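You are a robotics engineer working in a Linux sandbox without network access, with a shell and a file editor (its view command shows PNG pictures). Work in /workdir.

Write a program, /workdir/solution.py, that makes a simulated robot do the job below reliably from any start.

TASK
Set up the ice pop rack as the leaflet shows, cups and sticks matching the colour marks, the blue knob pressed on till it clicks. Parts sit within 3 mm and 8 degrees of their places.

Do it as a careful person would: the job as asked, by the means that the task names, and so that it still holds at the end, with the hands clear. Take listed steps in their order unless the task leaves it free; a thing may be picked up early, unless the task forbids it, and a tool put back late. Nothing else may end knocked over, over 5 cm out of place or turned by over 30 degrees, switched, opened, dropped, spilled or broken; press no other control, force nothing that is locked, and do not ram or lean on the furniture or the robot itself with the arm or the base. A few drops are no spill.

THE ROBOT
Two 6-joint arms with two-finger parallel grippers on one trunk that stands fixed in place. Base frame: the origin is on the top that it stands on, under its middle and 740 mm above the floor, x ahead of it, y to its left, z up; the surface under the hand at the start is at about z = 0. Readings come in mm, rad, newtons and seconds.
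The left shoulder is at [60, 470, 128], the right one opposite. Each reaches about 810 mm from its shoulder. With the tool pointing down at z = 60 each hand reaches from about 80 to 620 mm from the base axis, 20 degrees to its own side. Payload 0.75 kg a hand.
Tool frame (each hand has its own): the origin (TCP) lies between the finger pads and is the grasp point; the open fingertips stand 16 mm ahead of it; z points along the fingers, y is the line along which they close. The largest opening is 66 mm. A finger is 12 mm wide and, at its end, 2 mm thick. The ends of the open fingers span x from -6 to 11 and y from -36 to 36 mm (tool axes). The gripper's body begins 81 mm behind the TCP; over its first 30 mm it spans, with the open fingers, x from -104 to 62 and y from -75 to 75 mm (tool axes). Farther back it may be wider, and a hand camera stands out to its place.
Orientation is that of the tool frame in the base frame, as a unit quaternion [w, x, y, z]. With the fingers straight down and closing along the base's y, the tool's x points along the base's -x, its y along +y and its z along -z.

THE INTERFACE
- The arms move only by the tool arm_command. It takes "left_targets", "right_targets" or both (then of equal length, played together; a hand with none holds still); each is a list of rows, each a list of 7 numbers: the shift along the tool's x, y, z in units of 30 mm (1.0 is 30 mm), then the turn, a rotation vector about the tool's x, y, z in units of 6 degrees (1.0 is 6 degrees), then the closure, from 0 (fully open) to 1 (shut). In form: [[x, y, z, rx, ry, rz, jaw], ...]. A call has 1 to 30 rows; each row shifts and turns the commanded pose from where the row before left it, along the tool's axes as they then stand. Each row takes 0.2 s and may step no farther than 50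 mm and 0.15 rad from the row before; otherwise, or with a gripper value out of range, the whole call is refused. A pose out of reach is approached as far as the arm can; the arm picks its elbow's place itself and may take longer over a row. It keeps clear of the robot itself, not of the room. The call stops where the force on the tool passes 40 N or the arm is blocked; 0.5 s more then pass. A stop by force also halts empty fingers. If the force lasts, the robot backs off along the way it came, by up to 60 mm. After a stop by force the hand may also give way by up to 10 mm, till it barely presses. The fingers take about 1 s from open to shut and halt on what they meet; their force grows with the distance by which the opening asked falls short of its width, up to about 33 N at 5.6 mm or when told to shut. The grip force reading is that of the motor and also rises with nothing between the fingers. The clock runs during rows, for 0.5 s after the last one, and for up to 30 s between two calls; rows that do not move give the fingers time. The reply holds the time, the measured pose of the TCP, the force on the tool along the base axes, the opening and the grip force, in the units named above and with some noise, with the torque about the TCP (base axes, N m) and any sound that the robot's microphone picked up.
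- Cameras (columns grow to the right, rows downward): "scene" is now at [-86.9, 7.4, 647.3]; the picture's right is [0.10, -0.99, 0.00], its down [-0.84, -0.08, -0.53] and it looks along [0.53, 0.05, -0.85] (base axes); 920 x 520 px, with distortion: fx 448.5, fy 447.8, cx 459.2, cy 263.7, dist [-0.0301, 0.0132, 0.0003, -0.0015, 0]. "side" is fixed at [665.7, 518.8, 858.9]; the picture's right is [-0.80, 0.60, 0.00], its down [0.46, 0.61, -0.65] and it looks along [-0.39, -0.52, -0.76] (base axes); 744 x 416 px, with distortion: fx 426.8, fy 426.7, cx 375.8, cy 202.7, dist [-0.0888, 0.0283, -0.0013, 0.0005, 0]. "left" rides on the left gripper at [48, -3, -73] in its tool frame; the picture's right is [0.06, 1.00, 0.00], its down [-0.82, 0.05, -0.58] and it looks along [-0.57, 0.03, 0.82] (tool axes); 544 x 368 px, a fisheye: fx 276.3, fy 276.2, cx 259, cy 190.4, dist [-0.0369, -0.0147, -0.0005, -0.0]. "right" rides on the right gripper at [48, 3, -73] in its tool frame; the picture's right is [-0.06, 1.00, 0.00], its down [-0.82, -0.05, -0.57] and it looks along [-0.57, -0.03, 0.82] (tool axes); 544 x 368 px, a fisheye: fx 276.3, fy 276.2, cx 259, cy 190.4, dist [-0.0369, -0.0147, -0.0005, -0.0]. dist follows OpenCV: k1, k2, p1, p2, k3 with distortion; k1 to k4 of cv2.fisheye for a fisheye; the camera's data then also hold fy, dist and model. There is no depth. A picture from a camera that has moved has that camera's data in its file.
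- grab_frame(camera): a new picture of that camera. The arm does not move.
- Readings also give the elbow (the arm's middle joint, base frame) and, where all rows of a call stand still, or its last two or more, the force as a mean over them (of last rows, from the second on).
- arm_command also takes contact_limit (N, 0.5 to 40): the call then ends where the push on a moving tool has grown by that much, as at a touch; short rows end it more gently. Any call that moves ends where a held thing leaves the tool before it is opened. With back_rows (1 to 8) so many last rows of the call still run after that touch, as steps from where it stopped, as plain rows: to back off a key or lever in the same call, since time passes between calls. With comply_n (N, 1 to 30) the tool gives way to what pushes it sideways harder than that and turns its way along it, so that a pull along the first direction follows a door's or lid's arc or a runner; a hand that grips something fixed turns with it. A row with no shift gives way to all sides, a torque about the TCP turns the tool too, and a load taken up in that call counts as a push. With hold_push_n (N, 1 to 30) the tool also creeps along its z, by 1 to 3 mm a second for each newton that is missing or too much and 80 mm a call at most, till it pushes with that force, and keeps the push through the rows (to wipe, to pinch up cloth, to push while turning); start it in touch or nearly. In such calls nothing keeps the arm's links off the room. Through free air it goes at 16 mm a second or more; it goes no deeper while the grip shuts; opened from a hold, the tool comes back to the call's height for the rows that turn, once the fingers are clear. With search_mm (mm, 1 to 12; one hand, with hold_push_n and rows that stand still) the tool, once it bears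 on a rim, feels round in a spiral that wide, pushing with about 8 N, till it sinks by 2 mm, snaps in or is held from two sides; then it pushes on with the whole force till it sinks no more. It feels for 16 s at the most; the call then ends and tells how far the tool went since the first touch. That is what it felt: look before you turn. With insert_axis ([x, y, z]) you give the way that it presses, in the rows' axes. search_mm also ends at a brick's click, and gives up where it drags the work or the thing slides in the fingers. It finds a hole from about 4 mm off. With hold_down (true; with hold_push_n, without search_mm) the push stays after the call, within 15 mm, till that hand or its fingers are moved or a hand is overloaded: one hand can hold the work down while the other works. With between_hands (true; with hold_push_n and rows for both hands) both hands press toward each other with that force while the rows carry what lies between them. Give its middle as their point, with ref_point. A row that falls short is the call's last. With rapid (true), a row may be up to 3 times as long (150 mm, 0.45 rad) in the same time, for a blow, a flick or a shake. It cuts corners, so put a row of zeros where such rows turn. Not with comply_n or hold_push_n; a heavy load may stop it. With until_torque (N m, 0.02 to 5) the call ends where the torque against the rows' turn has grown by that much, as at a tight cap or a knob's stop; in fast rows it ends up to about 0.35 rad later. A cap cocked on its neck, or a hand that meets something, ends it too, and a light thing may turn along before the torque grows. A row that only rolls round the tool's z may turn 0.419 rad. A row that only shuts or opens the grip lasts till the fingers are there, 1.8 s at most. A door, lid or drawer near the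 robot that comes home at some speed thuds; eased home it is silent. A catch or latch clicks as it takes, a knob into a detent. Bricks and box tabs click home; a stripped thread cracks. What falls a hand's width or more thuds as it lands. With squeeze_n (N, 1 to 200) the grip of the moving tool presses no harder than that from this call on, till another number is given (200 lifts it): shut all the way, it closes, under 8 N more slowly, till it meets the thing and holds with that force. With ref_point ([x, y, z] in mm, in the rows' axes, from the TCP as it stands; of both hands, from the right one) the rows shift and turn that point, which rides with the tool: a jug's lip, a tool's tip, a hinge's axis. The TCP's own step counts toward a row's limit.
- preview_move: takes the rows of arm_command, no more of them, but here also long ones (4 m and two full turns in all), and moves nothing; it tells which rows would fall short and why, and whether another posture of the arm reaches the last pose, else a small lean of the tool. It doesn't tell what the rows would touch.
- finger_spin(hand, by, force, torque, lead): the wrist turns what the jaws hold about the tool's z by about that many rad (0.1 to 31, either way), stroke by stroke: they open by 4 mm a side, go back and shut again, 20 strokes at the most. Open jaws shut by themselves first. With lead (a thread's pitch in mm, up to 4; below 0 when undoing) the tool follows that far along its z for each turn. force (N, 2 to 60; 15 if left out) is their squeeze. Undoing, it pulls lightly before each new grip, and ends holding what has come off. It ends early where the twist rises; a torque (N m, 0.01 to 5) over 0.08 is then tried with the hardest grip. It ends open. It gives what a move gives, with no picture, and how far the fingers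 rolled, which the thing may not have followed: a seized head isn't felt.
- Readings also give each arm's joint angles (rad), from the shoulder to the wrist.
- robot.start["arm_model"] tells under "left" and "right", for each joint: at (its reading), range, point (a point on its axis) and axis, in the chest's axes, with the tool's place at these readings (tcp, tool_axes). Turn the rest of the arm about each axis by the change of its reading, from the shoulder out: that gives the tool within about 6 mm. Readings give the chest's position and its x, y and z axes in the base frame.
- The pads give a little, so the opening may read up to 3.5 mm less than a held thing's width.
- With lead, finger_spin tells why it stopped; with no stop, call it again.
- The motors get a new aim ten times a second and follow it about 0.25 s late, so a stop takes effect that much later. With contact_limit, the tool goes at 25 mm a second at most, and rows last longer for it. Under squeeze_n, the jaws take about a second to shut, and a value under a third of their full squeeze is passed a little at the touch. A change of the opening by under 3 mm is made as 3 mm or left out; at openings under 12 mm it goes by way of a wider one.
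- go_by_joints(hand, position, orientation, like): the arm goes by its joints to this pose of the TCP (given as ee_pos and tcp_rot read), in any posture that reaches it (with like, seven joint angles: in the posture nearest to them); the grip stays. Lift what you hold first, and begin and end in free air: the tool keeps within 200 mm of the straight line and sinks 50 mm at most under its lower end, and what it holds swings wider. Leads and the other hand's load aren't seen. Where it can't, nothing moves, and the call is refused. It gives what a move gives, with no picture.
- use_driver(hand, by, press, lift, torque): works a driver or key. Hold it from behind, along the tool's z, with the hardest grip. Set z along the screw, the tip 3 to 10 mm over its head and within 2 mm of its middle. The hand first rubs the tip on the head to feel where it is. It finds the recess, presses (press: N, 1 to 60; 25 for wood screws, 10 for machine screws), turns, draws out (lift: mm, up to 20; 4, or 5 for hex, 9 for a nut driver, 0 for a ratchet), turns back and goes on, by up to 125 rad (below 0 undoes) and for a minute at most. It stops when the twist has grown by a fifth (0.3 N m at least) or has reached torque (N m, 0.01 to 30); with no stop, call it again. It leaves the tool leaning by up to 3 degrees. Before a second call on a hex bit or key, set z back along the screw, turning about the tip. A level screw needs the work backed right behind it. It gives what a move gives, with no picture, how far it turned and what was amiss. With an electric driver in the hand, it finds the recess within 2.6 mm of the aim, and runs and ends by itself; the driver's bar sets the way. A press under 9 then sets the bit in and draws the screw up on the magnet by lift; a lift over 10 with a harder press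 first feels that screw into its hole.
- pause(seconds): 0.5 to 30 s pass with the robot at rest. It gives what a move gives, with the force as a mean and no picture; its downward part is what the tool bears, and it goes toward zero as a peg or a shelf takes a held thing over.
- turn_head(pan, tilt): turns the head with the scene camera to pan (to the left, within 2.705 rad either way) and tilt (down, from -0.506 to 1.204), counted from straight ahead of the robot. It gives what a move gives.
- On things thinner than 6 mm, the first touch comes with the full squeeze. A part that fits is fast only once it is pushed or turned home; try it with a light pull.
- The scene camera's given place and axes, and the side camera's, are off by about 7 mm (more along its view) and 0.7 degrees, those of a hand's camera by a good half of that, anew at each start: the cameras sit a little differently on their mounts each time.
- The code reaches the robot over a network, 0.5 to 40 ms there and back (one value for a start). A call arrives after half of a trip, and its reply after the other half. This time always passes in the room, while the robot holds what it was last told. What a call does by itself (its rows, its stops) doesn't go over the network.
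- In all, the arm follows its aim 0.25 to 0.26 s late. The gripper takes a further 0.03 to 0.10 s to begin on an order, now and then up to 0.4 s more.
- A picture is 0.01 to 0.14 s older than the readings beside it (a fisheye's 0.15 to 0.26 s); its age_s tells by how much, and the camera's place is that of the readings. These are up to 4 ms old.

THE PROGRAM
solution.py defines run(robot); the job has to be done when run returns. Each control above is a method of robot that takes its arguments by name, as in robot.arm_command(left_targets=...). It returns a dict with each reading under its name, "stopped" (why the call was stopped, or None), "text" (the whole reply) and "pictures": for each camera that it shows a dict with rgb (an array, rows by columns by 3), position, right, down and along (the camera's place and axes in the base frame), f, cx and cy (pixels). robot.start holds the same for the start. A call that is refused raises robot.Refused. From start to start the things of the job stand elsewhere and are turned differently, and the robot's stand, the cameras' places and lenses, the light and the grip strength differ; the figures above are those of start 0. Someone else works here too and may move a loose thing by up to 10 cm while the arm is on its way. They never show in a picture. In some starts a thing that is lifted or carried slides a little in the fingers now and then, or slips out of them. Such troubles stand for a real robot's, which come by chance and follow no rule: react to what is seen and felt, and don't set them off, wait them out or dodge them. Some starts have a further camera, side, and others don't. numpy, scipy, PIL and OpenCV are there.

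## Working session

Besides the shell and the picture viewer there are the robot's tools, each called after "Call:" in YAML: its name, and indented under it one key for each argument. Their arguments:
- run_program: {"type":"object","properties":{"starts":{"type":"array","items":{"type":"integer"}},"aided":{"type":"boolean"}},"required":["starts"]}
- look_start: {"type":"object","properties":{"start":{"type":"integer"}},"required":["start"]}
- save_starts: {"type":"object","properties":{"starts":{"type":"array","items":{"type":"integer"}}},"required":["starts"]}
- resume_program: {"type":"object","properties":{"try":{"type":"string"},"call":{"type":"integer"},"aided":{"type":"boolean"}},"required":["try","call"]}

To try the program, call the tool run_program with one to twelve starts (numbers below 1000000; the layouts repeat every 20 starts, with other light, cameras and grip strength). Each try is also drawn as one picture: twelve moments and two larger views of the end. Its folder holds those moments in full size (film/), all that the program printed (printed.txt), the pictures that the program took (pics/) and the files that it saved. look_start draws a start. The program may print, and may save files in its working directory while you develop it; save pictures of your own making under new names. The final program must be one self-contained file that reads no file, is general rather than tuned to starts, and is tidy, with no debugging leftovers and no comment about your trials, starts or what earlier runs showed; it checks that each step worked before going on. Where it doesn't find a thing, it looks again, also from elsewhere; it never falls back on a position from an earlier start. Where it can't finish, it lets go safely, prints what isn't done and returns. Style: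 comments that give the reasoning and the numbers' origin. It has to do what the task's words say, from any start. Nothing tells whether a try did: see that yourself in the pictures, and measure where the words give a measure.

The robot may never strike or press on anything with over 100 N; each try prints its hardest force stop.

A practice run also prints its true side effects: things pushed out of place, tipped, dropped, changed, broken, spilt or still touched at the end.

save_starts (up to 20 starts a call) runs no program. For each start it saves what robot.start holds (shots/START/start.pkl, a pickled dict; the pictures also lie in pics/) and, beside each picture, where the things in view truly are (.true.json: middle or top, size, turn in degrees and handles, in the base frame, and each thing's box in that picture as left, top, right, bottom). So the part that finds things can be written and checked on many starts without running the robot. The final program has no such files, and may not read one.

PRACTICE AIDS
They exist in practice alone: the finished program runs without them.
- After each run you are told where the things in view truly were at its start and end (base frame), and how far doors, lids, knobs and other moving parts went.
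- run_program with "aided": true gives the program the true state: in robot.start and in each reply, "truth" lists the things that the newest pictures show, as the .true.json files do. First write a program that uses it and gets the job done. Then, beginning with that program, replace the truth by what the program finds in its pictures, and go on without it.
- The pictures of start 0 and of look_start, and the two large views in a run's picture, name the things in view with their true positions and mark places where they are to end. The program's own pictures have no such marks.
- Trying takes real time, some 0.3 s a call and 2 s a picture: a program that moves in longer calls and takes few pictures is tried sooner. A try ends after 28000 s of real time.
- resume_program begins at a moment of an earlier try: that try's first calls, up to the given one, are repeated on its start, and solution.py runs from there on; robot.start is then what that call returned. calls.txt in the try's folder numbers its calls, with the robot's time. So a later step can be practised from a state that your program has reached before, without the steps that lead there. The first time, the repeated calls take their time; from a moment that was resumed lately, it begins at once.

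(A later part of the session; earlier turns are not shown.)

```bash
cd /workdir; cat src/70_plan*
```

```text
# ---------------------------------------------------------------- choosing grasps and ways

# `tool` is the tool's pose in the part's frame. `lean` turns it about the line along which the fingers close,
# from straight above the part; where it is positive the hand camera is underneath.
Grasp = collections.namedtuple("Grasp", "tool width opening lean cost")


def grasps(kind, holds):
    """Each hold is (closing axis, width, z of the faces' middle, how far the tips pass that, cost)."""
    found = []
    for (axis, width, z, depth, cost), lean in itertools.product(holds, range(-170, 181, 10)):
        closing = np.eye(3)[axis]
        R = np.column_stack([np.cross(closing, -UP), closing, -UP]) @ rot_y(-lean * DEG)
        tool = pose(z * UP + depth * R[:, 2] - R @ PAD, R)
        if clearance([(PALM, tool)], [(kind.hull, np.eye(4))]) > 0:
            found.append(Grasp(tool, width, min(width + 14, WIDEST), lean * DEG, cost))
    return found


# The tips stop short of a flange's or a handle's lower edge, since that comes to lie on the rack.
GRASPS = {CUP: grasps(CUP, [(0, 52, -5.5, 3, 0), (1, 32, -5.5, 3, 0.8), (0, 42, -52, 2, 2), (1, 22, -52, 2, 2)]),
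          STICK: grasps(STICK, [(0, 24, -14, 6, 0), (0, 24, -14, 3, 0.5), (0, 24, -14, 0, 1.5), (1, 12, -12, 4, 1.5),
                                (0, 10.8, -45, 3, 3), (0, 10.8, -70, 3, 3.5)]),
          KNOB: grasps(KNOB, [(0, 26, -5.7, 6, 0), (0, 26, -5.7, 2, 1), (0, 17, -19, 2, 2)]),
          GUIDE: grasps(GUIDE, [(0, 56, -4, 7, 0), (0, 56, -4, 2.5, 1)])}
STANDOFF = 55.0   # from here the hand camera sees a part whole, between the open fingers
PARKED = np.array([0.0, -0.57, 2.09, 0.0, 1.62, 0.0])   # folded over its foot, out of the scene camera's way

# One carry: the poses of the tool as it takes the part, and of the part as it is let go.
Carry = collections.namedtuple("Carry", "arm grasp tool place end cost")


def tool_pose(at, camera_side, lean):
    """The tool pointing down with its camera toward a heading, and leaning that way."""
    return pose(at, rot_z(camera_side) @ rot_x(np.pi) @ rot_y(-lean))


def backed_off(tool, by):
    return tool @ pose((0, 0, -by))


def awkwardness(hand, tool, rise):
    """What it costs to work at a pose, coming along the fingers or from `rise` above; infinite out of reach.
    Near a straight elbow half a mm takes 20 mrad at the joints, and the arm gets jerky."""
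    lean = np.arccos(np.clip(-tool[2, 2], -1, 1))
    if lean > 65 * DEG or abs(tool[2, 1]) > 0.6:
        return np.inf
    q = joints_for(hand, tool)
    room, elbow = leeway(q), q[2]
    for other in (backed_off(tool, STANDOFF), shifted(tool, rise * UP)):
        there = joints_for(hand, other)
        room, elbow = min(room, leeway(there)), min(elbow, there[2])
        if room < 0.06 or np.abs(there - q).max() > 1.2:
            return np.inf
    return ((lean / (40 * DEG)) ** 4 + 2 * max(0.3 - room, 0) + 12 * max(0.9 - elbow, 0) ** 2
            + 0.1 * abs(q[5]) + 0.2 * abs(q[3]))


class Place:
    """A pose in which a part stands or could be put down, and what each grasp costs there."""

    def __init__(self, world, thing, T, holder=None, penalty=0.0):
        self.world, self.kind, self.T, self.holder, self.penalty = world, thing.kind, T, holder, penalty
        self.others = world.bodies([thing]) + [(STAND, np.eye(4))]
        # `rise` is the lift that takes the part 10 mm clear of all that is under and beside it.
        beside = world.bodies([thing, world.leaflet])
        self.rise = next((h for h in range(30, 140, 4) if clearance([(self.kind.hull, shifted(T, h * UP))], beside, 10) >= 10), 140)
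        self.reached, self.cleared = {}, {}

    def reachable(self, arm):
        """{index of a grasp: [(cost, the part's pose)]} by reach and lean alone."""
        if arm not in self.reached:
            self.reached[arm] = found = {}
            for (i, grasp), T in itertools.product(enumerate(GRASPS[self.kind]), self.kind.alike(self.T)):
                tool = T @ grasp.tool
                cost = awkwardness(arm.hand, tool, self.rise)
                if cost < np.inf and self.world.is_indoors(tool):
                    if self.holder and self.kind in LEAN_COSTS:
                        cost += np.interp(grasp.lean / DEG, *LEAN_COSTS[self.kind])
                    found.setdefault(i, []).append((cost + self.world.bad_luck(tool), T))
        return self.reached[arm]

    def cost(self, arm, i):
        """(cost, the part's pose) of grasp i with clearances counted in; the cost is infinite where it collides."""
        if (arm, i) not in self.cleared:
            grasp, best = GRASPS[self.kind][i], (np.inf, None)
            for cost, T in sorted(self.reachable(arm).get(i, ()), key=lambda c: c[0]):
                if cost < best[0]:
                    room = room_for(arm, T @ grasp.tool, grasp.opening, self.others)
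                    best = min(best, (cost + 0.25 * max(7 - room, 0) if room > 0.5 else np.inf, T), key=lambda c: c[0])
            self.cleared[arm, i] = best
        return self.cleared[arm, i]


def room_for(arm, tool, opening, others):
    """The least clearance of the open hand at a pose and on its way there. The table's level is known
    three times as well as the places of things."""
    room = 7.0
    for back in (0, 20, STANDOFF):
        bodies = arm_bodies(arm.hand, joints_for(arm.hand, backed_off(tool, back)), opening)
        room = min(room, max(lowest(bodies[:3]) * np.array([1, 3])), arm_clearance(bodies, others, 7))
        if room < 0:
            break
    return room


def best_carry(arms, start, end):
    """The cheapest way to take a part from one place to another in one grip, or None."""
    if not arms:
        return None
    options = []
    for arm in arms:
        here, there = start.reachable(arm), end.reachable(arm)
        options += [(GRASPS[start.kind][i].cost + min(c for c, _ in here[i]) + min(c for c, _ in there[i]), arm, i)
                    for i in here if i in there]
    best = None
    for bound, arm, i in sorted(options, key=lambda o: o[0]):
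        if best and bound >= best.cost:
            break
        grasp, (take, T) = GRASPS[start.kind][i], start.cost(arm, i)
        if take < np.inf:
            put, at = end.cost(arm, i)
            if put < np.inf and (not best or grasp.cost + take + put < best.cost):
                best = Carry(arm, grasp, T @ grasp.tool, end, at, grasp.cost + take + put)
    return best


def openness(world, thing, points):
    """How far points on the table are from everything but that thing, and their worth as places for it:
    that room up to 90 mm, less what they lie beyond the easy reach of either arm."""
    points = np.c_[points[:, :2], np.full(len(points), 40)]
    room = np.minimum(world.inside_table(points) - 60, STAND.distance(points) - 30)
    for shape, T in world.bodies([thing]):
        edges = ConvexHull(apply(T, shape.corners)[:, :2]).equations
        room = np.minimum(room, (points[:, :2] @ edges[:, :2].T + edges[:, 2]).max(1))
    reach = np.max([norm(points - shoulder(hand), axis=1) for hand in SIDES], 0)
    return room, np.minimum(room, 90) - 0.5 * np.maximum(reach - 540, 0)


def free_spots(world, thing, count=5):
    grid = np.array(list(itertools.product(range(90, 520, 20), range(-400, 401, 20))))
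    room, worth = openness(world, thing, grid)
    worth[room < thing.kind.hull.half[:2].max() + 22] = -np.inf
    spots = []
    while len(spots) < count and worth.max() > -np.inf:
        spots.append(grid[worth.argmax()])
        worth[norm(grid - spots[-1], axis=1) < 70] = -np.inf
    return spots


def stopovers(world, thing, lying):
    """Places where a part can be put down to be taken anew: standing ones, or lying ones too."""
    kind, places = thing.kind, []
    if kind is STICK:
        # A stick stands only in a slot, and one in a slot of its own colour would be a step out of turn.
        for holder, T in world.sockets(STICK, [thing]):
            y = apply(inv(world.rack.T), T[:3, 3])[1]
            if holder is not world.guide or world.marks[np.abs(np.array(SLOTS) - y).argmin()] != thing.colour:
                places.append(Place(world, thing, T, holder, 1.5))
    for R, rarity in kind.lies if lying else kind.lies[:1]:
        upright = R[2, 2] > 0.999
        if upright or lying and abs(R[2, 2]) < 0.35:
            span = 2 * np.pi / kind.spins if upright else 2 * np.pi
            for xy, yaw in itertools.product(free_spots(world, thing), np.arange(0, span - 0.01, 30 * DEG)):
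                places.append(Place(world, thing, kind.resting(rot_z(yaw) @ R, xy), None, 1 + rarity))
    return places


def best_route(world, arms, thing, goal):
    """The carries that take a part to the goal at least cost, by way of up to two stopovers; or None."""
    def total(route):
        return sum(c.cost + c.place.penalty + 2 for c in route)

    start = Place(world, thing, world.settled(thing))
    direct = best_carry(arms, start, goal)
    routes = [[direct]] if direct else []
    for lying in (False, True):
        if routes and min(map(total, routes)) < (12 if lying else 5.5):
            break
        places = stopovers(world, thing, lying)
        lasts = {p: best_carry(arms, p, goal) for p in places}
        lasts = sorted(((c.cost, p, c) for p, c in lasts.items() if c), key=lambda l: l[0])
        routes += [[first, last] for _, p, last in lasts[:16] if (first := best_carry(arms, start, p))]
        if lying and min(map(total, routes), default=np.inf) > 16:
            firsts = sorted((c for p in places if (c := best_carry(arms, start, p))), key=lambda c: c.cost)
            routes += [[first, second, last] for first in firsts[:12] for _, p, last in lasts[:10]
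                       if (second := best_carry(arms, first.place, p))]
    return min(routes, key=total, default=None)


def top_of(kind, T):
    """The highest point of a part over the middle of its flange, handle or cap."""
    above = apply(T, kind.hull.pieces[0].mean(0)) + 200 * UP
    return above - UP * kind.hull.ray_entry(apply(inv(T), above), -T[2:3, :3]).min()


def best_drag(world, arms, thing):
    """The arm, the tool's pose and the shift that draw a part farthest into the open; or None."""
    T, others = world.settled(thing), world.bodies([thing]) + [(STAND, np.eye(4))]
    hull, tips = thing.kind.hull, top_of(thing.kind, T)
    least = min(clearance([(hull, shifted(T, 2 * UP))], others, 5), 5) - 1.5
    shifts = []
    for angle in np.arange(0, 360, 15) * DEG:
        steps = (far * rot_z(angle)[:, 0] for far in range(15, 181, 15))
        shifts += list(itertools.takewhile(lambda by: clearance([(hull, shifted(T, by + 2 * UP))], others, 5) > least, steps))[1:]
    tools = [shifted(tool := tool_pose(tips, side * DEG, lean * DEG), -tool[:3, :3] @ PAD)
             for side, lean in itertools.product(range(0, 360, 15), range(-45, 46, 15))]

    def cost(arm, tool):
        cost = awkwardness(arm.hand, tool, 30) + world.bad_luck(tool)
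        return cost if cost < np.inf and world.is_indoors(tool) and room_for(arm, tool, 0, others) > 3 else np.inf

    starts = sorted(((cost(arm, tool), arm, tool) for arm in arms for tool in tools), key=lambda s: s[0])
    starts = [s for s in starts[:25] if s[0] < np.inf]
    for by in sorted(shifts, key=lambda by: 0.1 * norm(by) - openness(world, thing, (tips + by)[None])[1][0]):
        for _, arm, tool in starts:
            if all(cost(arm, shifted(tool, share * by)) < np.inf for share in (1, 0.66, 0.33)):
                return arm, tool, by
    return None


def raised(hand, q, by):
    """The angles that lift the tool straight up as far as the arm can, and by the shoulder alone for the rest."""
    tool = tool_at(hand, q)
    for lift in range(by, 0, -20):
        there = joints_for(hand, shifted(tool, lift * UP))
        if leeway(there) > 0 and np.abs(there - q).max() < 1:
            q, by = there, by - lift
            break
    return swung(hand, q, by)


def way_between(arm, goal, opening, others):
    """Joint angles, a row apart, that take the arm to the goal clear of everything; or None."""
    def state(q):
        bodies = arm.bodies(q, opening)
        return bodies[0][1][:3, 3], arm_clearance(bodies, others, 25), lowest(bodies[:3] + bodies[5:])

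    def is_clear(q, margin, height):
        # Near its ends the way may be as tight and as low as they are.
        at, room, low = state(q)
        return (room > min(margin, *(r + 0.006 * margin * norm(at - p) for p, r, _ in ends)) - 3
                and low > min(height, *(z + 0.7 * norm((at - p)[:2]) for p, _, z in ends)) - 8)

    def rows(a, b):
        far, turn = gap(tool_at(arm.hand, a), tool_at(arm.hand, b))
        count = 1 + int(max(far / 32, turn / 0.11, np.abs(b - a).max() / 0.11))
        return list(np.linspace(a, b, count + 1)[1:])

    start = arm.q
    ends = state(start), state(goal)
    folded = np.r_[(start[0] + goal[0]) / 2, PARKED[1:5], (start[5] + goal[5]) / 2]
    vias = [], [folded], [raised(arm.hand, folded, 100)]
    heights = sorted(itertools.product((0, 50, 100, 170), repeat=2), key=sum)
    # A good way keeps 25 mm off what is known, and 110 mm up, over any part that someone may have moved.
    for (margin, height), via, (up, down) in itertools.product(((25, 110), (12, 40)), vias, heights):
        corners = ([start] + [raised(arm.hand, start, up)] * (up > 0) + via
                   + [raised(arm.hand, goal, down)] * (down > 0) + [goal])
        path = [q for a, b in zip(corners, corners[1:]) for q in rows(a, b)]
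        if all(is_clear(q, margin, height) for q in path[2::3] + path[::3] + path[1::3]):
            # The last row is cut up so that the arm eases in.
            before = ([start] + path)[-2]
            return path[:-1] + [before + share * (goal - before) for share in (0.6, 0.9, 1)]
    return None
```

```bash
cd /workdir; sed -n 1,290p src/80_job*
```

```text
# ---------------------------------------------------------------- the job

Seat = collections.namedtuple("Seat", "kind colour y z")   # where a part's top ends up, in the rack's frame


class Job:
    def __init__(self, robot):
        self.robot, self.world = robot, World()
        self.arms = [Arm(robot, hand) for hand in SIDES]
        self.head_error = np.eye(4)
        self.handled, self.trail = None, None   # the part last gone for, and where it last was

    # ---- looking and getting about

    def look(self, arm=None):
        """A picture from an arm's camera, or from the head's."""
        camera = arm.hand if arm else "scene"
        covers = [(STAND, np.eye(4))] + [b for other in self.arms if other is not arm for b in other.bodies()]
        if arm:
            covers.append((fingers(round(arm.opening), 1.0), arm.tool))
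        view = View(self.robot.grab_frame(camera=camera)["pictures"][camera], covers)
        view.T = arm.tool @ arm.mount if arm else view.T @ self.head_error
        return view

    def obstacles(self, arm):
        return self.world.bodies() + [(STAND, np.eye(4))] + [b for other in self.arms if other is not arm for b in other.bodies()]

    def travel(self, arm, goal, opening=None):
        """Take an arm to these joint angles, with the other one parked. Gives whether it got there."""
        if goal is not PARKED:
            for other in self.arms:
                if other is not arm:
                    self.park(other)
        for _ in range(3):
            path = way_between(arm, goal, max(opening or 0, arm.opening), self.obstacles(arm))
            if path is None:
                note("no way")  #D
                return False
            if opening is not None:
                arm.jaw = 1 - opening / WIDEST
            if arm.follow(path):
                return True
        return False

    def park(self, arm):
        if np.abs(arm.q - PARKED).max() > 0.15 and not self.travel(arm, PARKED):
            raise Unfinished(f"the {arm.hand} arm finds no free way back")

    def can_stand(self, arm, tool, room):
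        q = joints_for(arm.hand, tool)
        bodies = arm_bodies(arm.hand, q, WIDEST)
        return (leeway(q) > 0.1 and lowest(bodies[:3]) > 110 and self.world.is_indoors(tool)
                and arm_clearance(bodies, self.obstacles(arm), room + 1) > room)

    # ---- getting to know the table and the robot

    def find_fixtures(self):
        """Find the rack and the leaflet, turning the head where they don't show."""
        world = self.world
        for head in (None, (0.0, 1.0), (0.4, 0.95), (-0.4, 0.95), (0.0, 0.75)):
            if head:
                self.robot.turn_head(pan=head[0], tilt=head[1])
            view = self.look()
            world.find_table(view)
            if world.find_rack(view) and world.find_leaflet(view):
                return view
        raise Unfinished("the rack or its leaflet is not to be seen")

    def calibrate(self, scene):
        """The readings are off by some degrees in each joint, and each camera sits a little off its mount.
        The fingers show how a hand's camera sits, and the rack, seen from three sides by each, shows the rest."""
        world, sightings = self.world, []
        guess = np.r_[world.rack.T[:2, 3], heading(world.rack.T[:, 0])]

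        def errors(x):
            rack = pose((x[0], x[1], DECK), rot_z(x[2]))
            found = [miss(tool_at(arm.hand, angles + x[3:].reshape(2, 6)[self.arms.index(arm)]) @ arm.mount,
                          rack @ inv(seen), (0, 0, 100)) / np.repeat([0.8, 0.005], 3) for arm, angles, seen in sightings]
            return np.r_[(x[:3] - guess) / (12, 12, 0.015), x[3:] / np.tile(np.repeat([0.012, 0.04], 3), 2), *found]

        for arm in self.arms:
            side, shots = SIDES[arm.hand], []
            for at, camera_side, lean, opening in (((0, 150, 125), 90, 10, 66), ((-90, 90, 125), 170, 5, 50),
                                                   ((0, 70, 120), 90, 35, 34)):
                tool = world.rack.T @ tool_pose(np.multiply(at, (1, side, 1)), side * camera_side * DEG, lean * DEG)
                inward = unit((shoulder(arm.hand) - tool[:3, 3]) * (1, 1, 0))
                tool = next((T for by in range(0, 240, 20) if self.can_stand(arm, T := shifted(tool, by * inward), 30)), None)
                if tool is not None and self.travel(arm, joints_for(arm.hand, tool), opening):
                    shots.append((self.look(arm), arm.angles, arm.opening))
            nominal = arm.mount
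            found = search_and_fit(lambda d: [Sight(view, blade, inv(nominal @ nudge(d)) @ pose((0, s * opening / 2, 0)), [], "dark")
                                              for view, _, opening in shots for s, blade in FINGER_BLADES.items()],
                                   [2.2, 2.2, 4, 0.004, 0.004, 0.004])
            arm.mount = nominal @ nudge(found.x)
            note("mount", arm.hand, found.x * [1, 1, 1, 57, 57, 57], np.array(found.shares))  #D
            for view, angles, opening in shots:
                tool = tool_at(arm.hand, angles + arm.offsets)
                view.T = tool @ arm.mount
                covers = [(fingers(round(opening), 1.0), tool)]
                known = any(a is arm for a, _, _ in sightings)
                found = search_and_fit(lambda d: [sight(view, RACK.shape, world.rack.T, covers, camera=view.T @ nudge(d))],
                                       np.repeat([4, 0.015] if known else [9, 0.04], 3), 4000, 6)
                note("rack", found.x * [1, 1, 1, 57, 57, 57], found.shares[0])  #D
                show("cal", [sight(view, RACK.shape, world.rack.T, covers, camera=view.T @ nudge(found.x))])  #D
                if found.shares[0] > 0.55:
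                    sightings.append((arm, angles, inv(view.T @ nudge(found.x)) @ world.rack.T))
                    x = least_squares(errors, np.r_[guess, np.zeros(12)], loss="soft_l1", f_scale=2).x
                    world.rack.T = pose((x[0], x[1], DECK), rot_z(x[2]))
                    self.arms[0].offsets, self.arms[1].offsets = x[3:].reshape(2, 6)
            if not any(a is arm for a, _, _ in sightings):
                raise Unfinished(f"the {arm.hand} hand's camera doesn't make out the rack")
        note("offsets", x[:2], x[2:] / DEG, "\n", errors(x)[15:].reshape(-1, 6))  #D
        found = search_and_fit(lambda d: [sight(scene, RACK.shape, world.rack.T, scene.covers, camera=scene.T @ nudge(d))],
                               [5, 5, 9, 0.008, 0.008, 0.008])
        self.head_error = nudge(found.x)
        note("head", found.x * [1, 1, 1, 57, 57, 57], found.shares)  #D
        scene = View(scene.picture, scene.covers)
        scene.T = scene.T @ self.head_error
        world.find_table(scene)
        world.find_leaflet(scene)
        return scene

    def survey(self):
        for arm in self.arms:
            self.park(arm)
        view = self.look()
        self.world.update(view)
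        show_world("survey", self.world, view)  #D
        return view

    def unseen(self, view, points):
        """Which points a picture doesn't show."""
        own = apply(inv(view.T), points)
        hidden = ~view.shows(view.lens(own), 15) | (own[:, 2] < 20) | (norm(own, axis=1) > (380 if view.fisheye else np.inf))
        for shape, T in view.covers + self.world.bodies():
            back = inv(T)
            hidden[~hidden] = shape.hides(apply(back, view.T[:3, 3]), apply(back, points[~hidden]))
        return hidden

    def hunt(self, wanted):
        """Look for missing things with the head, then with the hands: where one was lost, and where the head can't see."""
        world, view = self.world, self.survey()
        if all(t.T is not None for t in wanted):
            return
        grid = np.array(list(itertools.product(range(-40, 720, 22), range(-700, 701, 22), [8.0])))
        grid = grid[(world.inside_table(grid) > 30) & (STAND.distance(grid) > 10)]
        for shape, T in world.bodies():
            grid = grid[shape.distance(apply(inv(T), grid)) > 6]
        behind, aside = apply(inv(world.leaflet.T), grid)[:, :2].T
        grid = grid[behind < np.where(np.abs(aside) < 210, 0, 150)]
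        worth = 0.05 + self.unseen(view, grid)
        if self.handled in wanted:
            worth *= 1 + 8 * np.exp(-(norm(grid[:, :2] - self.trail[:2], axis=1) / 150) ** 2)
        lens, rng = self.look(self.arms[0]), np.random.default_rng(len(grid))
        for _ in range(14):
            options = []
            for target in rng.choice(grid, 150, p=worth / worth.sum()):
                arm = self.arms[rng.integers(2)]
                tool = tool_pose((0, 0, 0), rng.uniform(-np.pi, np.pi), rng.uniform(-35, 25) * DEG)
                # The clearest part of a hand's picture lies 15 degrees off the fingers' way, beside their tips.
                sightline = tool[:3, :3] @ (-0.26, 0, 0.97)
                tool[:3, 3] = target - rng.uniform(220, 280) * sightline - tool[:3, :3] @ arm.mount[:3, 3]
                if self.can_stand(arm, tool, 25):
                    lens.T, lens.covers = tool @ arm.mount, [(fingers(WIDEST), tool)]
                    options.append((worth @ self.unseen(lens, grid), arm, tool))
            _, arm, tool = min(options, key=lambda o: o[0], default=(0, None, None))
            if arm and self.travel(arm, joints_for(arm.hand, tool), WIDEST):
                view = self.look(arm)
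                world.update(view, 400)
                show_world("hunt", world, view)  #D
                if all(t.T is not None for t in wanted):
                    return
                worth[~self.unseen(view, grid)] *= 0.15

    # ---- taking and putting

    def take(self, thing, carry):
        """Look at a part from close by, and lift it. Gives False, with empty hands, where it is not as planned."""
        world, arm, grasp = self.world, carry.arm, carry.grasp
        planned = carry.tool @ inv(grasp.tool)
        view = self.look(arm)
        world.seek(view, thing)
        show_world("hover", world, view, thing)  #D
        for back, slack in ((22, 20), (0, 6)):
            if thing.T is None:
                break
            T = thing.kind.nearest(thing.T, planned)
            tool, (far, turn) = T @ grasp.tool, gap(T, planned)
            room = room_for(arm, thing.kind.nearest(world.settled(thing), T) @ grasp.tool, grasp.opening, world.bodies([thing]))
            note("seen off by", as_nudge(inv(planned) @ T) * [1, 1, 1, 57, 57, 57])  #D
            if far > slack or turn > 20 * DEG or room < -2:
                break
            planned = T
            if back:
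                if not arm.glide(backed_off(tool, back)):
                    break
                view = self.look(arm)
                world.recheck(view, thing)
                show_world("near", world, view, thing)  #D
                continue
            arm.trim(backed_off(tool, 20), PAD, (1.5, 1.5, 4, 0.03, 0.03, 0.03))
            if gap(arm.tool, backed_off(tool, 20))[0] < 8:
                arm.feel(tool, 7)
            note("at grasp", miss(arm.tool, tool, PAD) * [1, 1, 1, 57, 57, 57])  #D
            if norm(miss(arm.tool, tool, PAD)[:3]) < 5 and arm.trim(tool, PAD, (2.5, 2.5, 1.5, 0.05, 0.05, 0.05)):
                arm.set_jaws(0)
                note("width", arm.opening, miss(arm.tool, tool, PAD) * [1, 1, 1, 57, 57, 57])  #D
                # The pads give, so the opening reads about 1.2 mm less than the width.
                if abs(arm.opening + 1.2 - grasp.width) < 3:
                    # Shutting centres the part between the fingers and squares it to them.
                    d = as_nudge(inv(arm.tool) @ tool) * (1, 0, 1, 0, 1, 0)
                    rise = Place(world, thing, T).rise
                    arm.load, arm.grip, arm.width = thing, nudge(d) @ inv(grasp.tool), arm.opening
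                    thing.T, thing.held, thing.home = None, True, None
                    # A stick that is jammed aslant in a slot comes out along its own length.
                    way = T[:3, 2] / T[2, 2] if thing.kind is STICK and 0.8 < T[2, 2] < 0.99 else UP
                    arm.glide(shifted(arm.tool, (rise + 4) * way), 10)
                    return True
                arm.set_jaws(grasp.opening)
        if gap(arm.tool, backed_off(carry.tool, STANDOFF))[0] > 15:
            arm.glide(backed_off(arm.tool, 40))
        return False

    def see_grip(self, arm, view):
        """Measure how the part sits in the fingers; it may have slid or swung."""
        thing, about = arm.load, apply(inv(arm.grip), PAD)
        covers = view.covers[-1:] + [(t.kind.shape, t.T) for t in (self.world.rack, self.world.guide) if t.T is not None]

        def sights(d):
            return [sight(view, thing.kind.shape, arm.tool @ varied(arm.grip, d, about), covers, thing.colour)]

        # The knob is too short and round to show a small swing.
        swing = 0.004 if thing.kind is KNOB else 0.03
        near = fit(sights, [2.5, 1, 2.5, 0.025, swing, 0.025], (10, 5, 3))
        wide = search_and_fit(sights, [5, 1, 6, 0.025, 8 * swing, 0.025], 1500, 2)
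        found = wide if wide.shares[0] > near.shares[0] + 0.1 else near
        note("grip", found.x * [1, 1, 1, 57, 57, 57], near.shares[0], wide.shares[0])  #D
        if found.shares[0] > 0.3:
            arm.grip = varied(arm.grip, found.x, about)
        view.covers.append((thing.kind.hull, arm.tool @ arm.grip))

    def see_holder(self, arm, view, holder, seat):
        """Where a hand's picture puts a seat of the rack or the guide, or None. What is left of the arm's error
        cancels that way, since the held part is measured in the same picture."""
        shape = GUIDE_HOLES if holder.kind is GUIDE else holder.kind.shape
        covers, about = self.world.covers(view, [holder]), apply(inv(holder.T), seat[:3, 3])
        T = shifted(holder.T, arm.drift)
        found = fit(lambda d: [sight(view, shape, varied(T, d, about), covers)], [2.5, 2.5, 1.5, 0.012, 0.012, 0.012], (8, 4, 3))
        note("holder", (found.x + np.r_[arm.drift, 0, 0, 0]) * [1, 1, 1, 57, 57, 57], found.shares[0], np.diag(found.spread)[:3] ** 0.5)  #D
        self.last = sight(view, shape, varied(T, found.x, about), covers)  #D
        if found.shares[0] < 0.35 or np.diag(found.spread)[:2].max() > 1:
            return None
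        seen = varied(shifted(seat, arm.drift), found.x, (0, 0, 0))
        arm.drift = arm.drift + 0.3 * found.x[:3]
        return seen

    def insert(self, arm, place, nominal):
        """Line the held part up over its seat by sight, and feel it down. Gives whether it went in."""
        kind = arm.load.kind
        entry, foot = ENTRIES[kind], -2 * kind.hull.half[2] * UP
        seat = shifted(nominal, arm.drift)

        def look_again():
            nonlocal seat
            view = self.look(arm)
            self.see_grip(arm, view)
            seen = self.see_holder(arm, view, place.holder, nominal)
            show("aim", [self.last, sight(view, arm.load.kind.shape, arm.tool @ arm.grip, view.covers[-2:-1], arm.load.colour)])  #D
            seat = seat if seen is None else seen

        def tool_for(z):
            return seat @ pose((*aside, z)) @ inv(arm.grip)

        def hover():
            """Where the shoulder's arc through the mouth of the seat begins; from 10 mm up the foot doesn't hide it."""
            return tool_at(arm.hand, swung(arm.hand, joints_for(arm.hand, tool_for(entry.height - 2)), 12))

        def offset():
            return apply(inv(seat) @ arm.tool @ arm.grip, foot) - foot

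        def height():
            return offset()[2]

        def astray():
            note("error", miss(arm.tool, hover(), apply(arm.grip, foot)) * [1, 1, 1, 57, 57, 57])  #D
            return np.abs(miss(arm.tool, hover(), apply(arm.grip, foot)) / entry.tolerance).max()

        # The guide hides the whole rack under it, so the rack is looked at past its side.
        over = arm.tool
        if kind is GUIDE:
```

```bash
cd /workdir; sed -n 290,560p src/80_job*
```

```text
        if kind is GUIDE:
            arm.glide(shifted(over, -50 * nominal[:3, 0]))
        look_again()
        if kind is GUIDE:
            arm.glide(over)
        # The seat lies a mm or so from where it is seen. Each miss tells where it is not, and the next aim
        # is the spot with the most belief within the play.
        spots = np.array(list(itertools.product(np.arange(-5, 5.1, 0.5), repeat=2)))
        belief = (1 + (spots ** 2).sum(1) / 4) ** -3
        covered = np.exp(-(((spots[:, None] - spots) / entry.play) ** 2).sum(2))
        for _ in range(10):
            aside = spots[np.argmax(covered @ belief)]
            note("aside", aside)  #D
            room = room_for(arm, shifted(nominal, (entry.enough - 2) * UP) @ inv(arm.grip), arm.width + 6, place.others)
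            if room < -1 or not arm.glide(hover(), 10):
                return False
            for _ in range(3):
                arm.trim(hover(), apply(arm.grip, foot), entry.tolerance, 6)
                look_again()
                if astray() < 1.5:
                    break
            if arm.dip(height() - max(entry.height - 8, entry.end + 2)):
                note("dipped", apply(inv(seat) @ arm.tool @ arm.grip, foot) - foot, arm.reply[arm.hand + "_contact_force"])  #D
                for goal, stride in ((entry.end + 8, 12), (entry.end, 4)):
                    if height() > goal + 1 and not arm.feel(tool_for(goal), stride):
                        break
                    note("down", apply(inv(seat) @ arm.tool @ arm.grip, foot) - foot, arm.reply[arm.hand + "_contact_force"])  #D
            if height() > entry.enough:
                note("held back", apply(inv(seat) @ arm.tool @ arm.grip, foot) - foot, arm.reply[arm.hand + "_contact_force"])  #D
                look_again()   # it may be home all the same, if it has slid down in the fingers
            if height() < entry.enough:
                return True
            if height() > entry.height - 8:
                belief *= np.where((np.abs(spots - offset()[:2]) < 0.8 * np.array(entry.play)).all(1), 0.1, 1)
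            arm.glide(shifted(arm.tool, (entry.height + 10 - height()) * UP), 10)
        return False

    def set_down(self, arm, T):
        """Put the held part on the table, after a look at the spot. Gives whether it got there."""
        world, view = self.world, self.look(arm)
        self.see_grip(arm, view)
        world.update(view, 260)
        if (clearance([(arm.load.kind.hull, T)], world.bodies([world.battens]), 5) < 5
                or room_for(arm, shifted(T, 3 * UP) @ inv(arm.grip), arm.width + 6, world.bodies()) < 0
                or not arm.glide(shifted(T, 8 * UP) @ inv(arm.grip))):
            return False
        arm.trim(shifted(T, 8 * UP) @ inv(arm.grip), PAD, (5, 5, 3, 0.025, 0.025, 0.1))
        arm.feel(shifted(T, -4 * UP) @ inv(arm.grip), 3, 4)
        note("set down", (arm.tool @ arm.grip)[2, 3] - T[2, 3])  #D
        return True

    def let_go(self, arm):
        thing, arm.load = arm.load, None
        thing.T, thing.held = arm.tool @ arm.grip, False
        self.trail = thing.middle
        arm.set_jaws(arm.width + 15)
        arm.glide(backed_off(arm.tool, STANDOFF - 10), 8)

    def put(self, arm, place, T):
        """Take the held part to a place and let go of it there. Gives False, still holding it, where that fails."""
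        thing, over = arm.load, shifted(T, (place.rise + 8) * UP)
        if not self.travel(arm, joints_for(arm.hand, over @ inv(arm.grip))):
            return False
        arm.clicked = False
        if not (self.insert(arm, place, T) if place.holder else self.set_down(arm, T)):
            return False
        locks = place.holder and thing.kind is KNOB
        if locks:
            arm.press(35)   # short of the robot's stop at 40 N, after which it would back off and pull at the knob
        self.let_go(arm)
        if locks and not arm.clicked:
            # The knob may have slid in the grip; the shut fingertips can't slide past its top.
            start = arm.tool
            tips = pose(T[:3, 3] + 8 * UP - start[:3, :3] @ PAD, start[:3, :3])
            arm.set_jaws(0)
            arm.glide(shifted(tips, 10 * UP))
            arm.trim(shifted(tips, 10 * UP), PAD, (1.5, 1.5, 3, 0.05, 0.05, 0.05))
            arm.feel(shifted(tips, -4 * UP), 4)
            arm.press(40)
            arm.glide(start)
        return True

    def put_aside(self, arm, origin):
        """Put the held part where its grip allows, so that it can be taken anew."""
        options = [(place.penalty + awkwardness(arm.hand, T @ inv(arm.grip), place.rise), place, T)
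                   for place in stopovers(self.world, arm.load, True) + origin for T in place.kind.alike(place.T)]
        roomy = ((place, T) for cost, place, T in sorted(options, key=lambda o: o[0])
                 if cost < np.inf and room_for(arm, T @ inv(arm.grip), arm.width + 15, place.others) > 1)
        if not any(self.put(arm, place, T) for place, T in itertools.islice(roomy, 3)):
            raise Unfinished(f"there is no place to put {arm.load} down")

    def drag(self, thing):
        """Draw a part that no grasp reaches toward open table, with the shut fingertips pressed on its top."""
        world, plan = self.world, best_drag(self.world, self.arms, thing)
        if plan is None:
            raise Unfinished(f"neither hand gets at {thing}")
        arm, tool, by = plan
        note("===== drag", thing, thing.middle, arm.hand, by, tool[:3, 2])  #D
        self.handled, self.trail = thing, thing.middle
        world.setbacks.append(tool)
        if not self.travel(arm, joints_for(arm.hand, backed_off(tool, STANDOFF)), 0):
            return
        planned, view = thing.T, self.look(arm)
        world.seek(view, thing)
        show_world("hover", world, view, thing)  #D
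        if thing.T is None or norm(thing.middle - self.trail) > 10 or thing.T[:3, 2] @ planned[:3, 2] < np.cos(15 * DEG):
            return
        tool = shifted(tool, (top_of(thing.kind, thing.T) - top_of(thing.kind, planned)) * (1, 1, 0))
        if not arm.glide(shifted(tool, 12 * UP)):
            return
        arm.trim(shifted(tool, 12 * UP), PAD, (1.5, 1.5, 4, 0.05, 0.05, 0.05))
        arm.feel(shifted(tool, -5 * UP), 3, 4)
        note("pressed", miss(arm.tool, tool, PAD), arm.reply[arm.hand + "_contact_force"])  #D
        arm.wipe(by, 14)
        note("dragged", miss(arm.tool, shifted(tool, by), PAD), arm.reply[arm.hand + "_contact_force"])  #D
        arm.glide(backed_off(shifted(arm.tool, 15 * UP), 40))
        thing.T = shifted(thing.T, by)
        view = self.look(arm)
        world.seek(view, thing)
        show_world("hover", world, view, thing)  #D

    def check(self, arm, thing, seat):
        """See whether a part sits in its seat. The seats centre the parts, so one that is off is far off."""
        world, view = self.world, self.look(arm)
        nominal = self.seat_pose(seat)
        thing.T = nominal
        seen = self.see_holder(arm, view, world.guide if seat.kind is GUIDE else self.holder(seat), nominal)
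        if seat.kind is GUIDE:
            T, there = seen, nominal
        else:
            there = shifted(nominal, arm.drift) if seen is None else seen
            T, share = world.refine(view, thing.kind, there, thing.colour, [thing])
            show("check", [self.last, sight(view, thing.kind.shape, T, world.covers(view, [thing]), thing.colour)])  #D
            note("share", share)  #D
            T = T if share > 0.4 else None
        if T is not None and (seat.kind is not KNOB or arm.clicked):
            # One picture tells a thing's distance far less well than its direction.
            off, sightline = T[:3, 3] - there[:3, 3], unit(there[:3, 3] - view.T[:3, 3])
            note("check", thing, off, norm(np.cross(off, sightline)), off @ sightline, gap(there, thing.kind.nearest(T, there))[1] / DEG)  #D
            if norm(np.cross(off, sightline)) < 3 and abs(off @ sightline) < 7 and gap(there, thing.kind.nearest(T, there))[1] < 8 * DEG:
                thing.home = seat
                return True
        note("CHECK FAILED")  #D
        world.update(view, 260)
        return False

    # ---- the leaflet's steps

    def seat_pose(self, seat):
        if seat.kind in (KNOB, STICK):
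            return self.world.guide.T @ pose((0, seat.y, seat.z - 20))
        return self.world.rack.T @ pose((0, seat.y, seat.z))

    def holder(self, seat):
        return self.world.guide if seat.kind in (KNOB, STICK) else self.world.rack

    def seats(self):
        """In the leaflet's order: cups on the left, then on the right, guide, knob, sticks on the left, then on the right."""
        marks = list(zip(self.world.marks, SLOTS))
        return ([Seat(CUP, colour, y, 12) for colour, y in marks] + [Seat(GUIDE, "pale", 0, 20), Seat(KNOB, "blue", 0, 46)]
                + [Seat(STICK, colour, y, 48) for colour, y in marks])

    def open_seats(self):
        return [seat for seat in self.seats() if all(t.home != seat for t in self.world.loose)]

    def work_on(self, seat):
        """Carry a part one stage toward a seat."""
        world = self.world
        things = [t for t in world.loose if (t.kind, t.colour) == seat[:2] and not t.home]
        if missing := [t for t in things if t.T is None]:
            self.hunt(missing)
        # Of two like parts, one that is on its way goes first, else the one farther to the seat's side.
        known = sorted((t for t in things if t.T is not None), key=lambda t: (t is not self.handled, -t.middle[1] * seat.y))
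        for thing in known:
            if route := best_route(world, self.arms, thing, Place(world, thing, self.seat_pose(seat), self.holder(seat))):
                break
        else:
            if not known:
                raise Unfinished(f"{things[0]} is not to be found")
            return self.drag(known[0])
        note("=====", thing, thing.middle, seat.y, [(c.arm.hand, c.grasp.width, round(c.grasp.lean / DEG), round(float(c.cost), 1)) for c in route])  #D
        self.handled, self.trail = thing, thing.middle
        carry, arm = route[0], route[0].arm
        if not self.travel(arm, joints_for(arm.hand, backed_off(carry.tool, STANDOFF)), carry.grasp.opening):
            world.setbacks.append(carry.tool)
            self.survey()
            return
        if gap(thing.T, self.seat_pose(seat))[0] < 12 and self.check(arm, thing, seat):
            return
        origin = [Place(world, thing, carry.tool @ inv(carry.grasp.tool))] * (thing.kind is GUIDE)
        with self.minding_slips(arm):
            if not self.take(thing, carry):
                world.setbacks.append(carry.tool)
            elif not self.put(arm, carry.place, carry.end):
                world.setbacks.append(carry.end @ carry.grasp.tool)
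                self.put_aside(arm, origin)
            elif len(route) == 1:
                self.check(arm, thing, seat)

    @contextlib.contextmanager
    def minding_slips(self, arm):
        try:
            yield
        except Slipped:
            note("SLIPPED", arm.reply["text"].split("time_s")[0], arm.tool[:3, 3])  #D
            arm.load.held, arm.load = False, None
            self.trail = arm.tool[:3, 3]
            arm.glide(shifted(arm.tool, 30 * UP))
            self.survey()

    def get_ready(self):
        if dev_resume(self): return  #D
        for arm in self.arms:
            self.park(arm)
        scene = self.find_fixtures()
        self.world.update(scene)
        scene = self.calibrate(scene)
        for thing in self.world.loose:
            thing.T = None
        self.world.update(scene)
        show_world("survey", self.world, scene)  #D

    def work(self):
        self.get_ready()
        tries = collections.Counter()
        while seats := self.open_seats():
            dev_dump(self)  #D
            if not tries[seats[0]]:
                self.world.setbacks = []
            tries[seats[0]] += 1
            if tries[seats[0]] > 16:
                raise Unfinished(f"16 tries did not get the {seats[0].kind.name} into its place")
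            self.work_on(seats[0])
            # At the end of each step the head sees, with the hands out of the way, that all its parts are still there.
            if all(seat.kind is not seats[0].kind for seat in self.open_seats()):
                self.survey()

    def withdraw(self):
        """Put down whatever is held, at the worst on what lies under it, and get the hands clear."""
        for arm in sorted(self.arms, key=lambda a: a.load is None):
            with contextlib.suppress(Unfinished, self.robot.Refused), self.minding_slips(arm):
                if arm.load:
                    self.put_aside(arm, [])
            with contextlib.suppress(Unfinished, self.robot.Refused), self.minding_slips(arm):
                if arm.load:
                    arm.feel(shifted(arm.tool, -lowest(arm.bodies()) * UP), 6, 4)
                    self.let_go(arm)
                self.park(arm)


def run(robot):
    robot = dev_begin(robot)  #D
    job = Job(robot)
    try:
        job.work()
        print("The rack is set up.")
    except (Unfinished, robot.Refused) as trouble:
        job.withdraw()
        left = [str(t) for t in job.world.pops + [job.world.guide, job.world.knob] if not t.home]
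        print(f"Not finished: {trouble}. Not in place: {', '.join(left)}.")
    finally:  #D
        dev_end(job)  #D
```

```bash
cd /workdir; cat dev/t_hover.py; cat dev/t_survey.py; cat dev/ed.py; cat dev/grab.py; cat dev/t_trouble.py; ls dev
```

```text
# python t_hover.py RUN/START ... : redo each hover search offline and compare with the truth
from grab import *
import time
def truth_of(d,thing):
    tr=[t for t in d['truth'] or [] if t['name'].endswith(thing.kind.name) and (thing.kind not in (CUP,STICK) or t['name'].startswith(thing.colour))]
    return tr
if __name__=='__main__':
  for run in sys.argv[1:]:
    V=cached(run);keys=sorted(V);prev=None
    for n in keys:
        d=V[n]
        first=d['caller']=='take' and not (prev is not None and V[prev]['caller']=='take' and n-prev==2);prev=n
        if not first: continue
        v=mk(d);w=mkworld(d);thing=w.loose[d['handled']];old=thing.middle;t0=time.time()
        w.seek(v,thing)
        if thing.T is None: print(run,n,thing,'LOST');continue
        tr=min(truth_of(d,thing),key=lambda t:norm(thing.middle-t['centre']),default=None)
        print(run,n,thing,thing.middle,f'tilt {tilt(thing.T)/DEG:.0f}',*([thing.middle-tr['centre'],tr['tilt']] if tr else []),f'{time.time()-t0:.1f}s',[str(t) for t in w.loose if t.T is None])
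import sys,time
from lib import *
NAMES={'ice pop cup':'cup','ice pop stick':'stick','lock knob':'knob','stick guide':'guide','cup rest':'cup rest','stick rest':'stick rest'}
def compare(w,T,tol=14):
    out=[];used=set()
    for t in T:
        k=next((v for n,v in NAMES.items() if t['name'].endswith(n)),None)
        if k is None: continue
        c=[x for x in w.loose if x.kind.name==k and x.T is not None and (k not in('cup','stick') or t['name'].startswith(x.colour))]
        x=min(c,key=lambda x:norm(x.middle-t['centre']),default=None)
        if x is None or norm(x.middle-t['centre'])>40: out.append(f"MISS {t['name']} {t['centre']}");continue
        used.add(x);dy=wrap(heading(x.T[:,1])-t['yaw']*DEG,np.pi)/DEG;dt=tilt(x.T)/DEG-t['tilt']
        if norm(x.middle-t['centre'])>tol or (abs(dy)>10 and k!='knob' and not t['tilt']) or abs(dt)>6: out.append(f"off {t['name']} {np.round(x.middle-t['centre'])} yaw {dy:.0f} tilt {tilt(x.T)/DEG:.0f}/{t['tilt']}")
    out+=[f"EXTRA {x} {np.round(x.middle)}" for x in w.loose if x.T is not None and x not in used and 'rest' not in x.kind.name]
    out+=[f"no {x}" for x in w.rests if x.T is None]
    return out
def draw(w,v,scale=1.5,crop=None): return overlay([sight(v,t.kind.shape,t.T,w.covers(v,[t]),None) for t in w.known()],scale,crop=crop)
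if __name__=='__main__':
  ims=[]
  for i in map(int,sys.argv[1:]):
    t0=time.time();s=start(i);w=World()
    v=View(s['pictures']['scene'],[(STAND,np.eye(4))]+[b for h in SIDES for b in arm_bodies(h,joints_read(h,s),66)])
    w.find_table(v);ok=w.find_rack(v)
    if not ok: print(i,'NO RACK');continue
    ok=w.find_leaflet(v);t1=time.time()
    if not ok: print(i,'NO LEAFLET');continue
    w.update(v)
    ys=np.arange(-1000,1000,5.);xs=np.arange(-300,1300,5.);a=ys[w.inside_table(np.c_[ys*0+400,ys])>0];b=xs[w.inside_table(np.c_[xs,xs*0-200])>0]
    print(i,''.join(c[0] for c in w.marks),np.round(w.rack.T[:2,3]),round(heading(w.rack.T[:,0])/DEG,1),'leaf',np.round(w.leaflet.T[:2,3]),round(heading(w.leaflet.T[:,0])/DEG),'table',a[0],a[-1],b[0],b[-1],f'{t1-t0:.1f}+{time.time()-t1:.1f}s',*compare(w,truth(i),22),sep=' ; ',flush=True)
    ims.append(draw(w,v,1.5,(150,50,820,450)))
  sheet(ims[:4],2)
def sub(p,*pairs):
    p='/workdir/src/'+p+'.py';s=open(p).read()
    for a,b in pairs:
        assert s.count(a)==1,(p,a,s.count(a))
        s=s.replace(a,b)
    open(p,'w').write(s)
def span(p,a,b,new):
    p='/workdir/src/'+p+'.py';s=open(p).read()
    assert s.count(a)==1,(a,s.count(a))
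    i=s.index(a);j=s.index(b,i) if b else len(s)
    open(p,'w').write(s[:i]+new+s[j:])
# cached(run) -> {call: dict(picture, T, covers..., world things)} replayed with that run's own solution.py
from replay import *
import lib
def views(run,upto=10**9):
    src=open(rundir(run)+'/solution.py').read()
    G={'__name__':'sol'};exec(src,G);G['_D']['dir']=None;D=G['_D'];G['note']=lambda *a:None
    V={};ol=G['Job'].look
    def look(s,arm=None):
        v=ol(s,arm);w=s.world
        V[D['n']]=dict(picture=v.picture,T=v.T,rack=w.rack.T,hand=arm and arm.hand,tool=arm and arm.tool,opening=arm and arm.opening,grip=arm.grip if arm and arm.load else None,
           load=arm and arm.load and (arm.load.kind.name,arm.load.colour),truth=D['truth'],marks=w.marks,table=w.table,caller=sys._getframe(1).f_code.co_name,
           arms=[(a.hand,a.q,a.opening) for a in s.arms],handled=None if getattr(s,'handled',None) is None else w.loose.index(s.handled),
           world=[(t.T,t.held,bool(t.home)) for t in [w.rack,w.leaflet,w.battens]+w.loose]);return v
    G['Job'].look=look
    job=G['Job'](G['dev_begin'](Replay(run,upto)))
    try: job.work()
    except (End,G['Unfinished']): pass
    return V
import sys
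def cached(run,upto=10**9):
    f='/tmp/views'+str(run).replace('/','_')+'.pkl'
    if not os.path.exists(f): pickle.dump(views(run,upto),open(f,'wb'))
    return pickle.load(open(f,'rb'))
def mk(d):
    c=[(STAND,np.eye(4))]+[b for h,q,o in d['arms'] if h!=d['hand'] for b in arm_bodies(h,q,o)]
    v=View(d['picture'],c+([(fingers(round(d['opening']),1.0),d['tool'])] if d['hand'] else []));v.T=d['T'];return v
def mkworld(d):
    w=World();w.marks,w.table=d['marks'],d['table']
    for t,(T,held,home) in zip([w.rack,w.leaflet,w.battens]+w.loose,d['world']): t.T,t.held,t.home=T,held,home
    return w
# python t_trouble.py RUN... : the stages that did not go as planned
import sys,glob,re
for r in sys.argv[1:]:
  r,*s=r.split('/')
  for f in sorted(glob.glob(f'/workdir/runs/{int(r):03d}_start{s[0] if s else "*"}/notes.txt')):
    txt=open(f).read();st=re.split(r'(?m)^(?=.*=====)',txt);out=[];n=0;held=0
    for k,b in enumerate(st):
        L=[re.sub(r' +',' ',l) for l in b.strip().split('\n')]
        bad=[l for l in L if re.search(r"CHECK FAILED|SLIPPED|no way|hunt|stop |REFUSED|lost \['|FAILED",l)]
        h=sum('held back' in l for l in L);held+=h
        if k and 'drag' not in L[0] and 'now lost' not in L[0]:
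            n+=1
            if not any(' grip ' in l or 'SLIPPED' in l for l in L): bad+=['  NOT TAKEN: '+' | '.join(l.split('] ',1)[1] for l in L[1:] if re.search('seen off|at grasp|width|check',l))[-200:]]
        if 'drag' in L[0]:
            d=[l for l in L if 'dragged' in l]
            if not d or abs(float(d[0].split('[')[2].split()[2]))>4: bad+=d or ['  not dragged']
        if h>2: bad.append(f'  held back {h} times')
        if bad: out+=[L[0][:150].replace('===== ','')]+['     '+l[:230] for l in bad]
    last=txt.strip().split('\n')[-1]
    print('#',f.split('/')[3],n,'stages',held,'held back',last.split(']')[0]+']');[print('  ',o) for o in out]
_e.py
_t.py
basic.py
build.py
e1.py
ed.py
flt.py
geo.py
grab.py
hooks.py
kin0.py
leads.py
lib.py
m1.py
m10.py
m11.py
m12.py
m13.py
m14.py
m15.py
m16.py
m17.py
m2.py
m3.py
m4.py
m5.py
m6.py
m7.py
m8.py
m9.py
m_aim.py
m_aim2.py
m_col.py
m_col2.py
obs3.pkl
py
replay.py
sh.py
state.py
t_dips.py
t_drop.py
t_grip.py
t_grips.py
t_hover.py
t_moved.py
t_moved2.py
t_oor.py
t_plan.py
t_review.py
t_seated.py
t_slides.py
t_stray.py
t_survey.py
t_trouble.py
util.py
x_dip.py
x_lay.py
```

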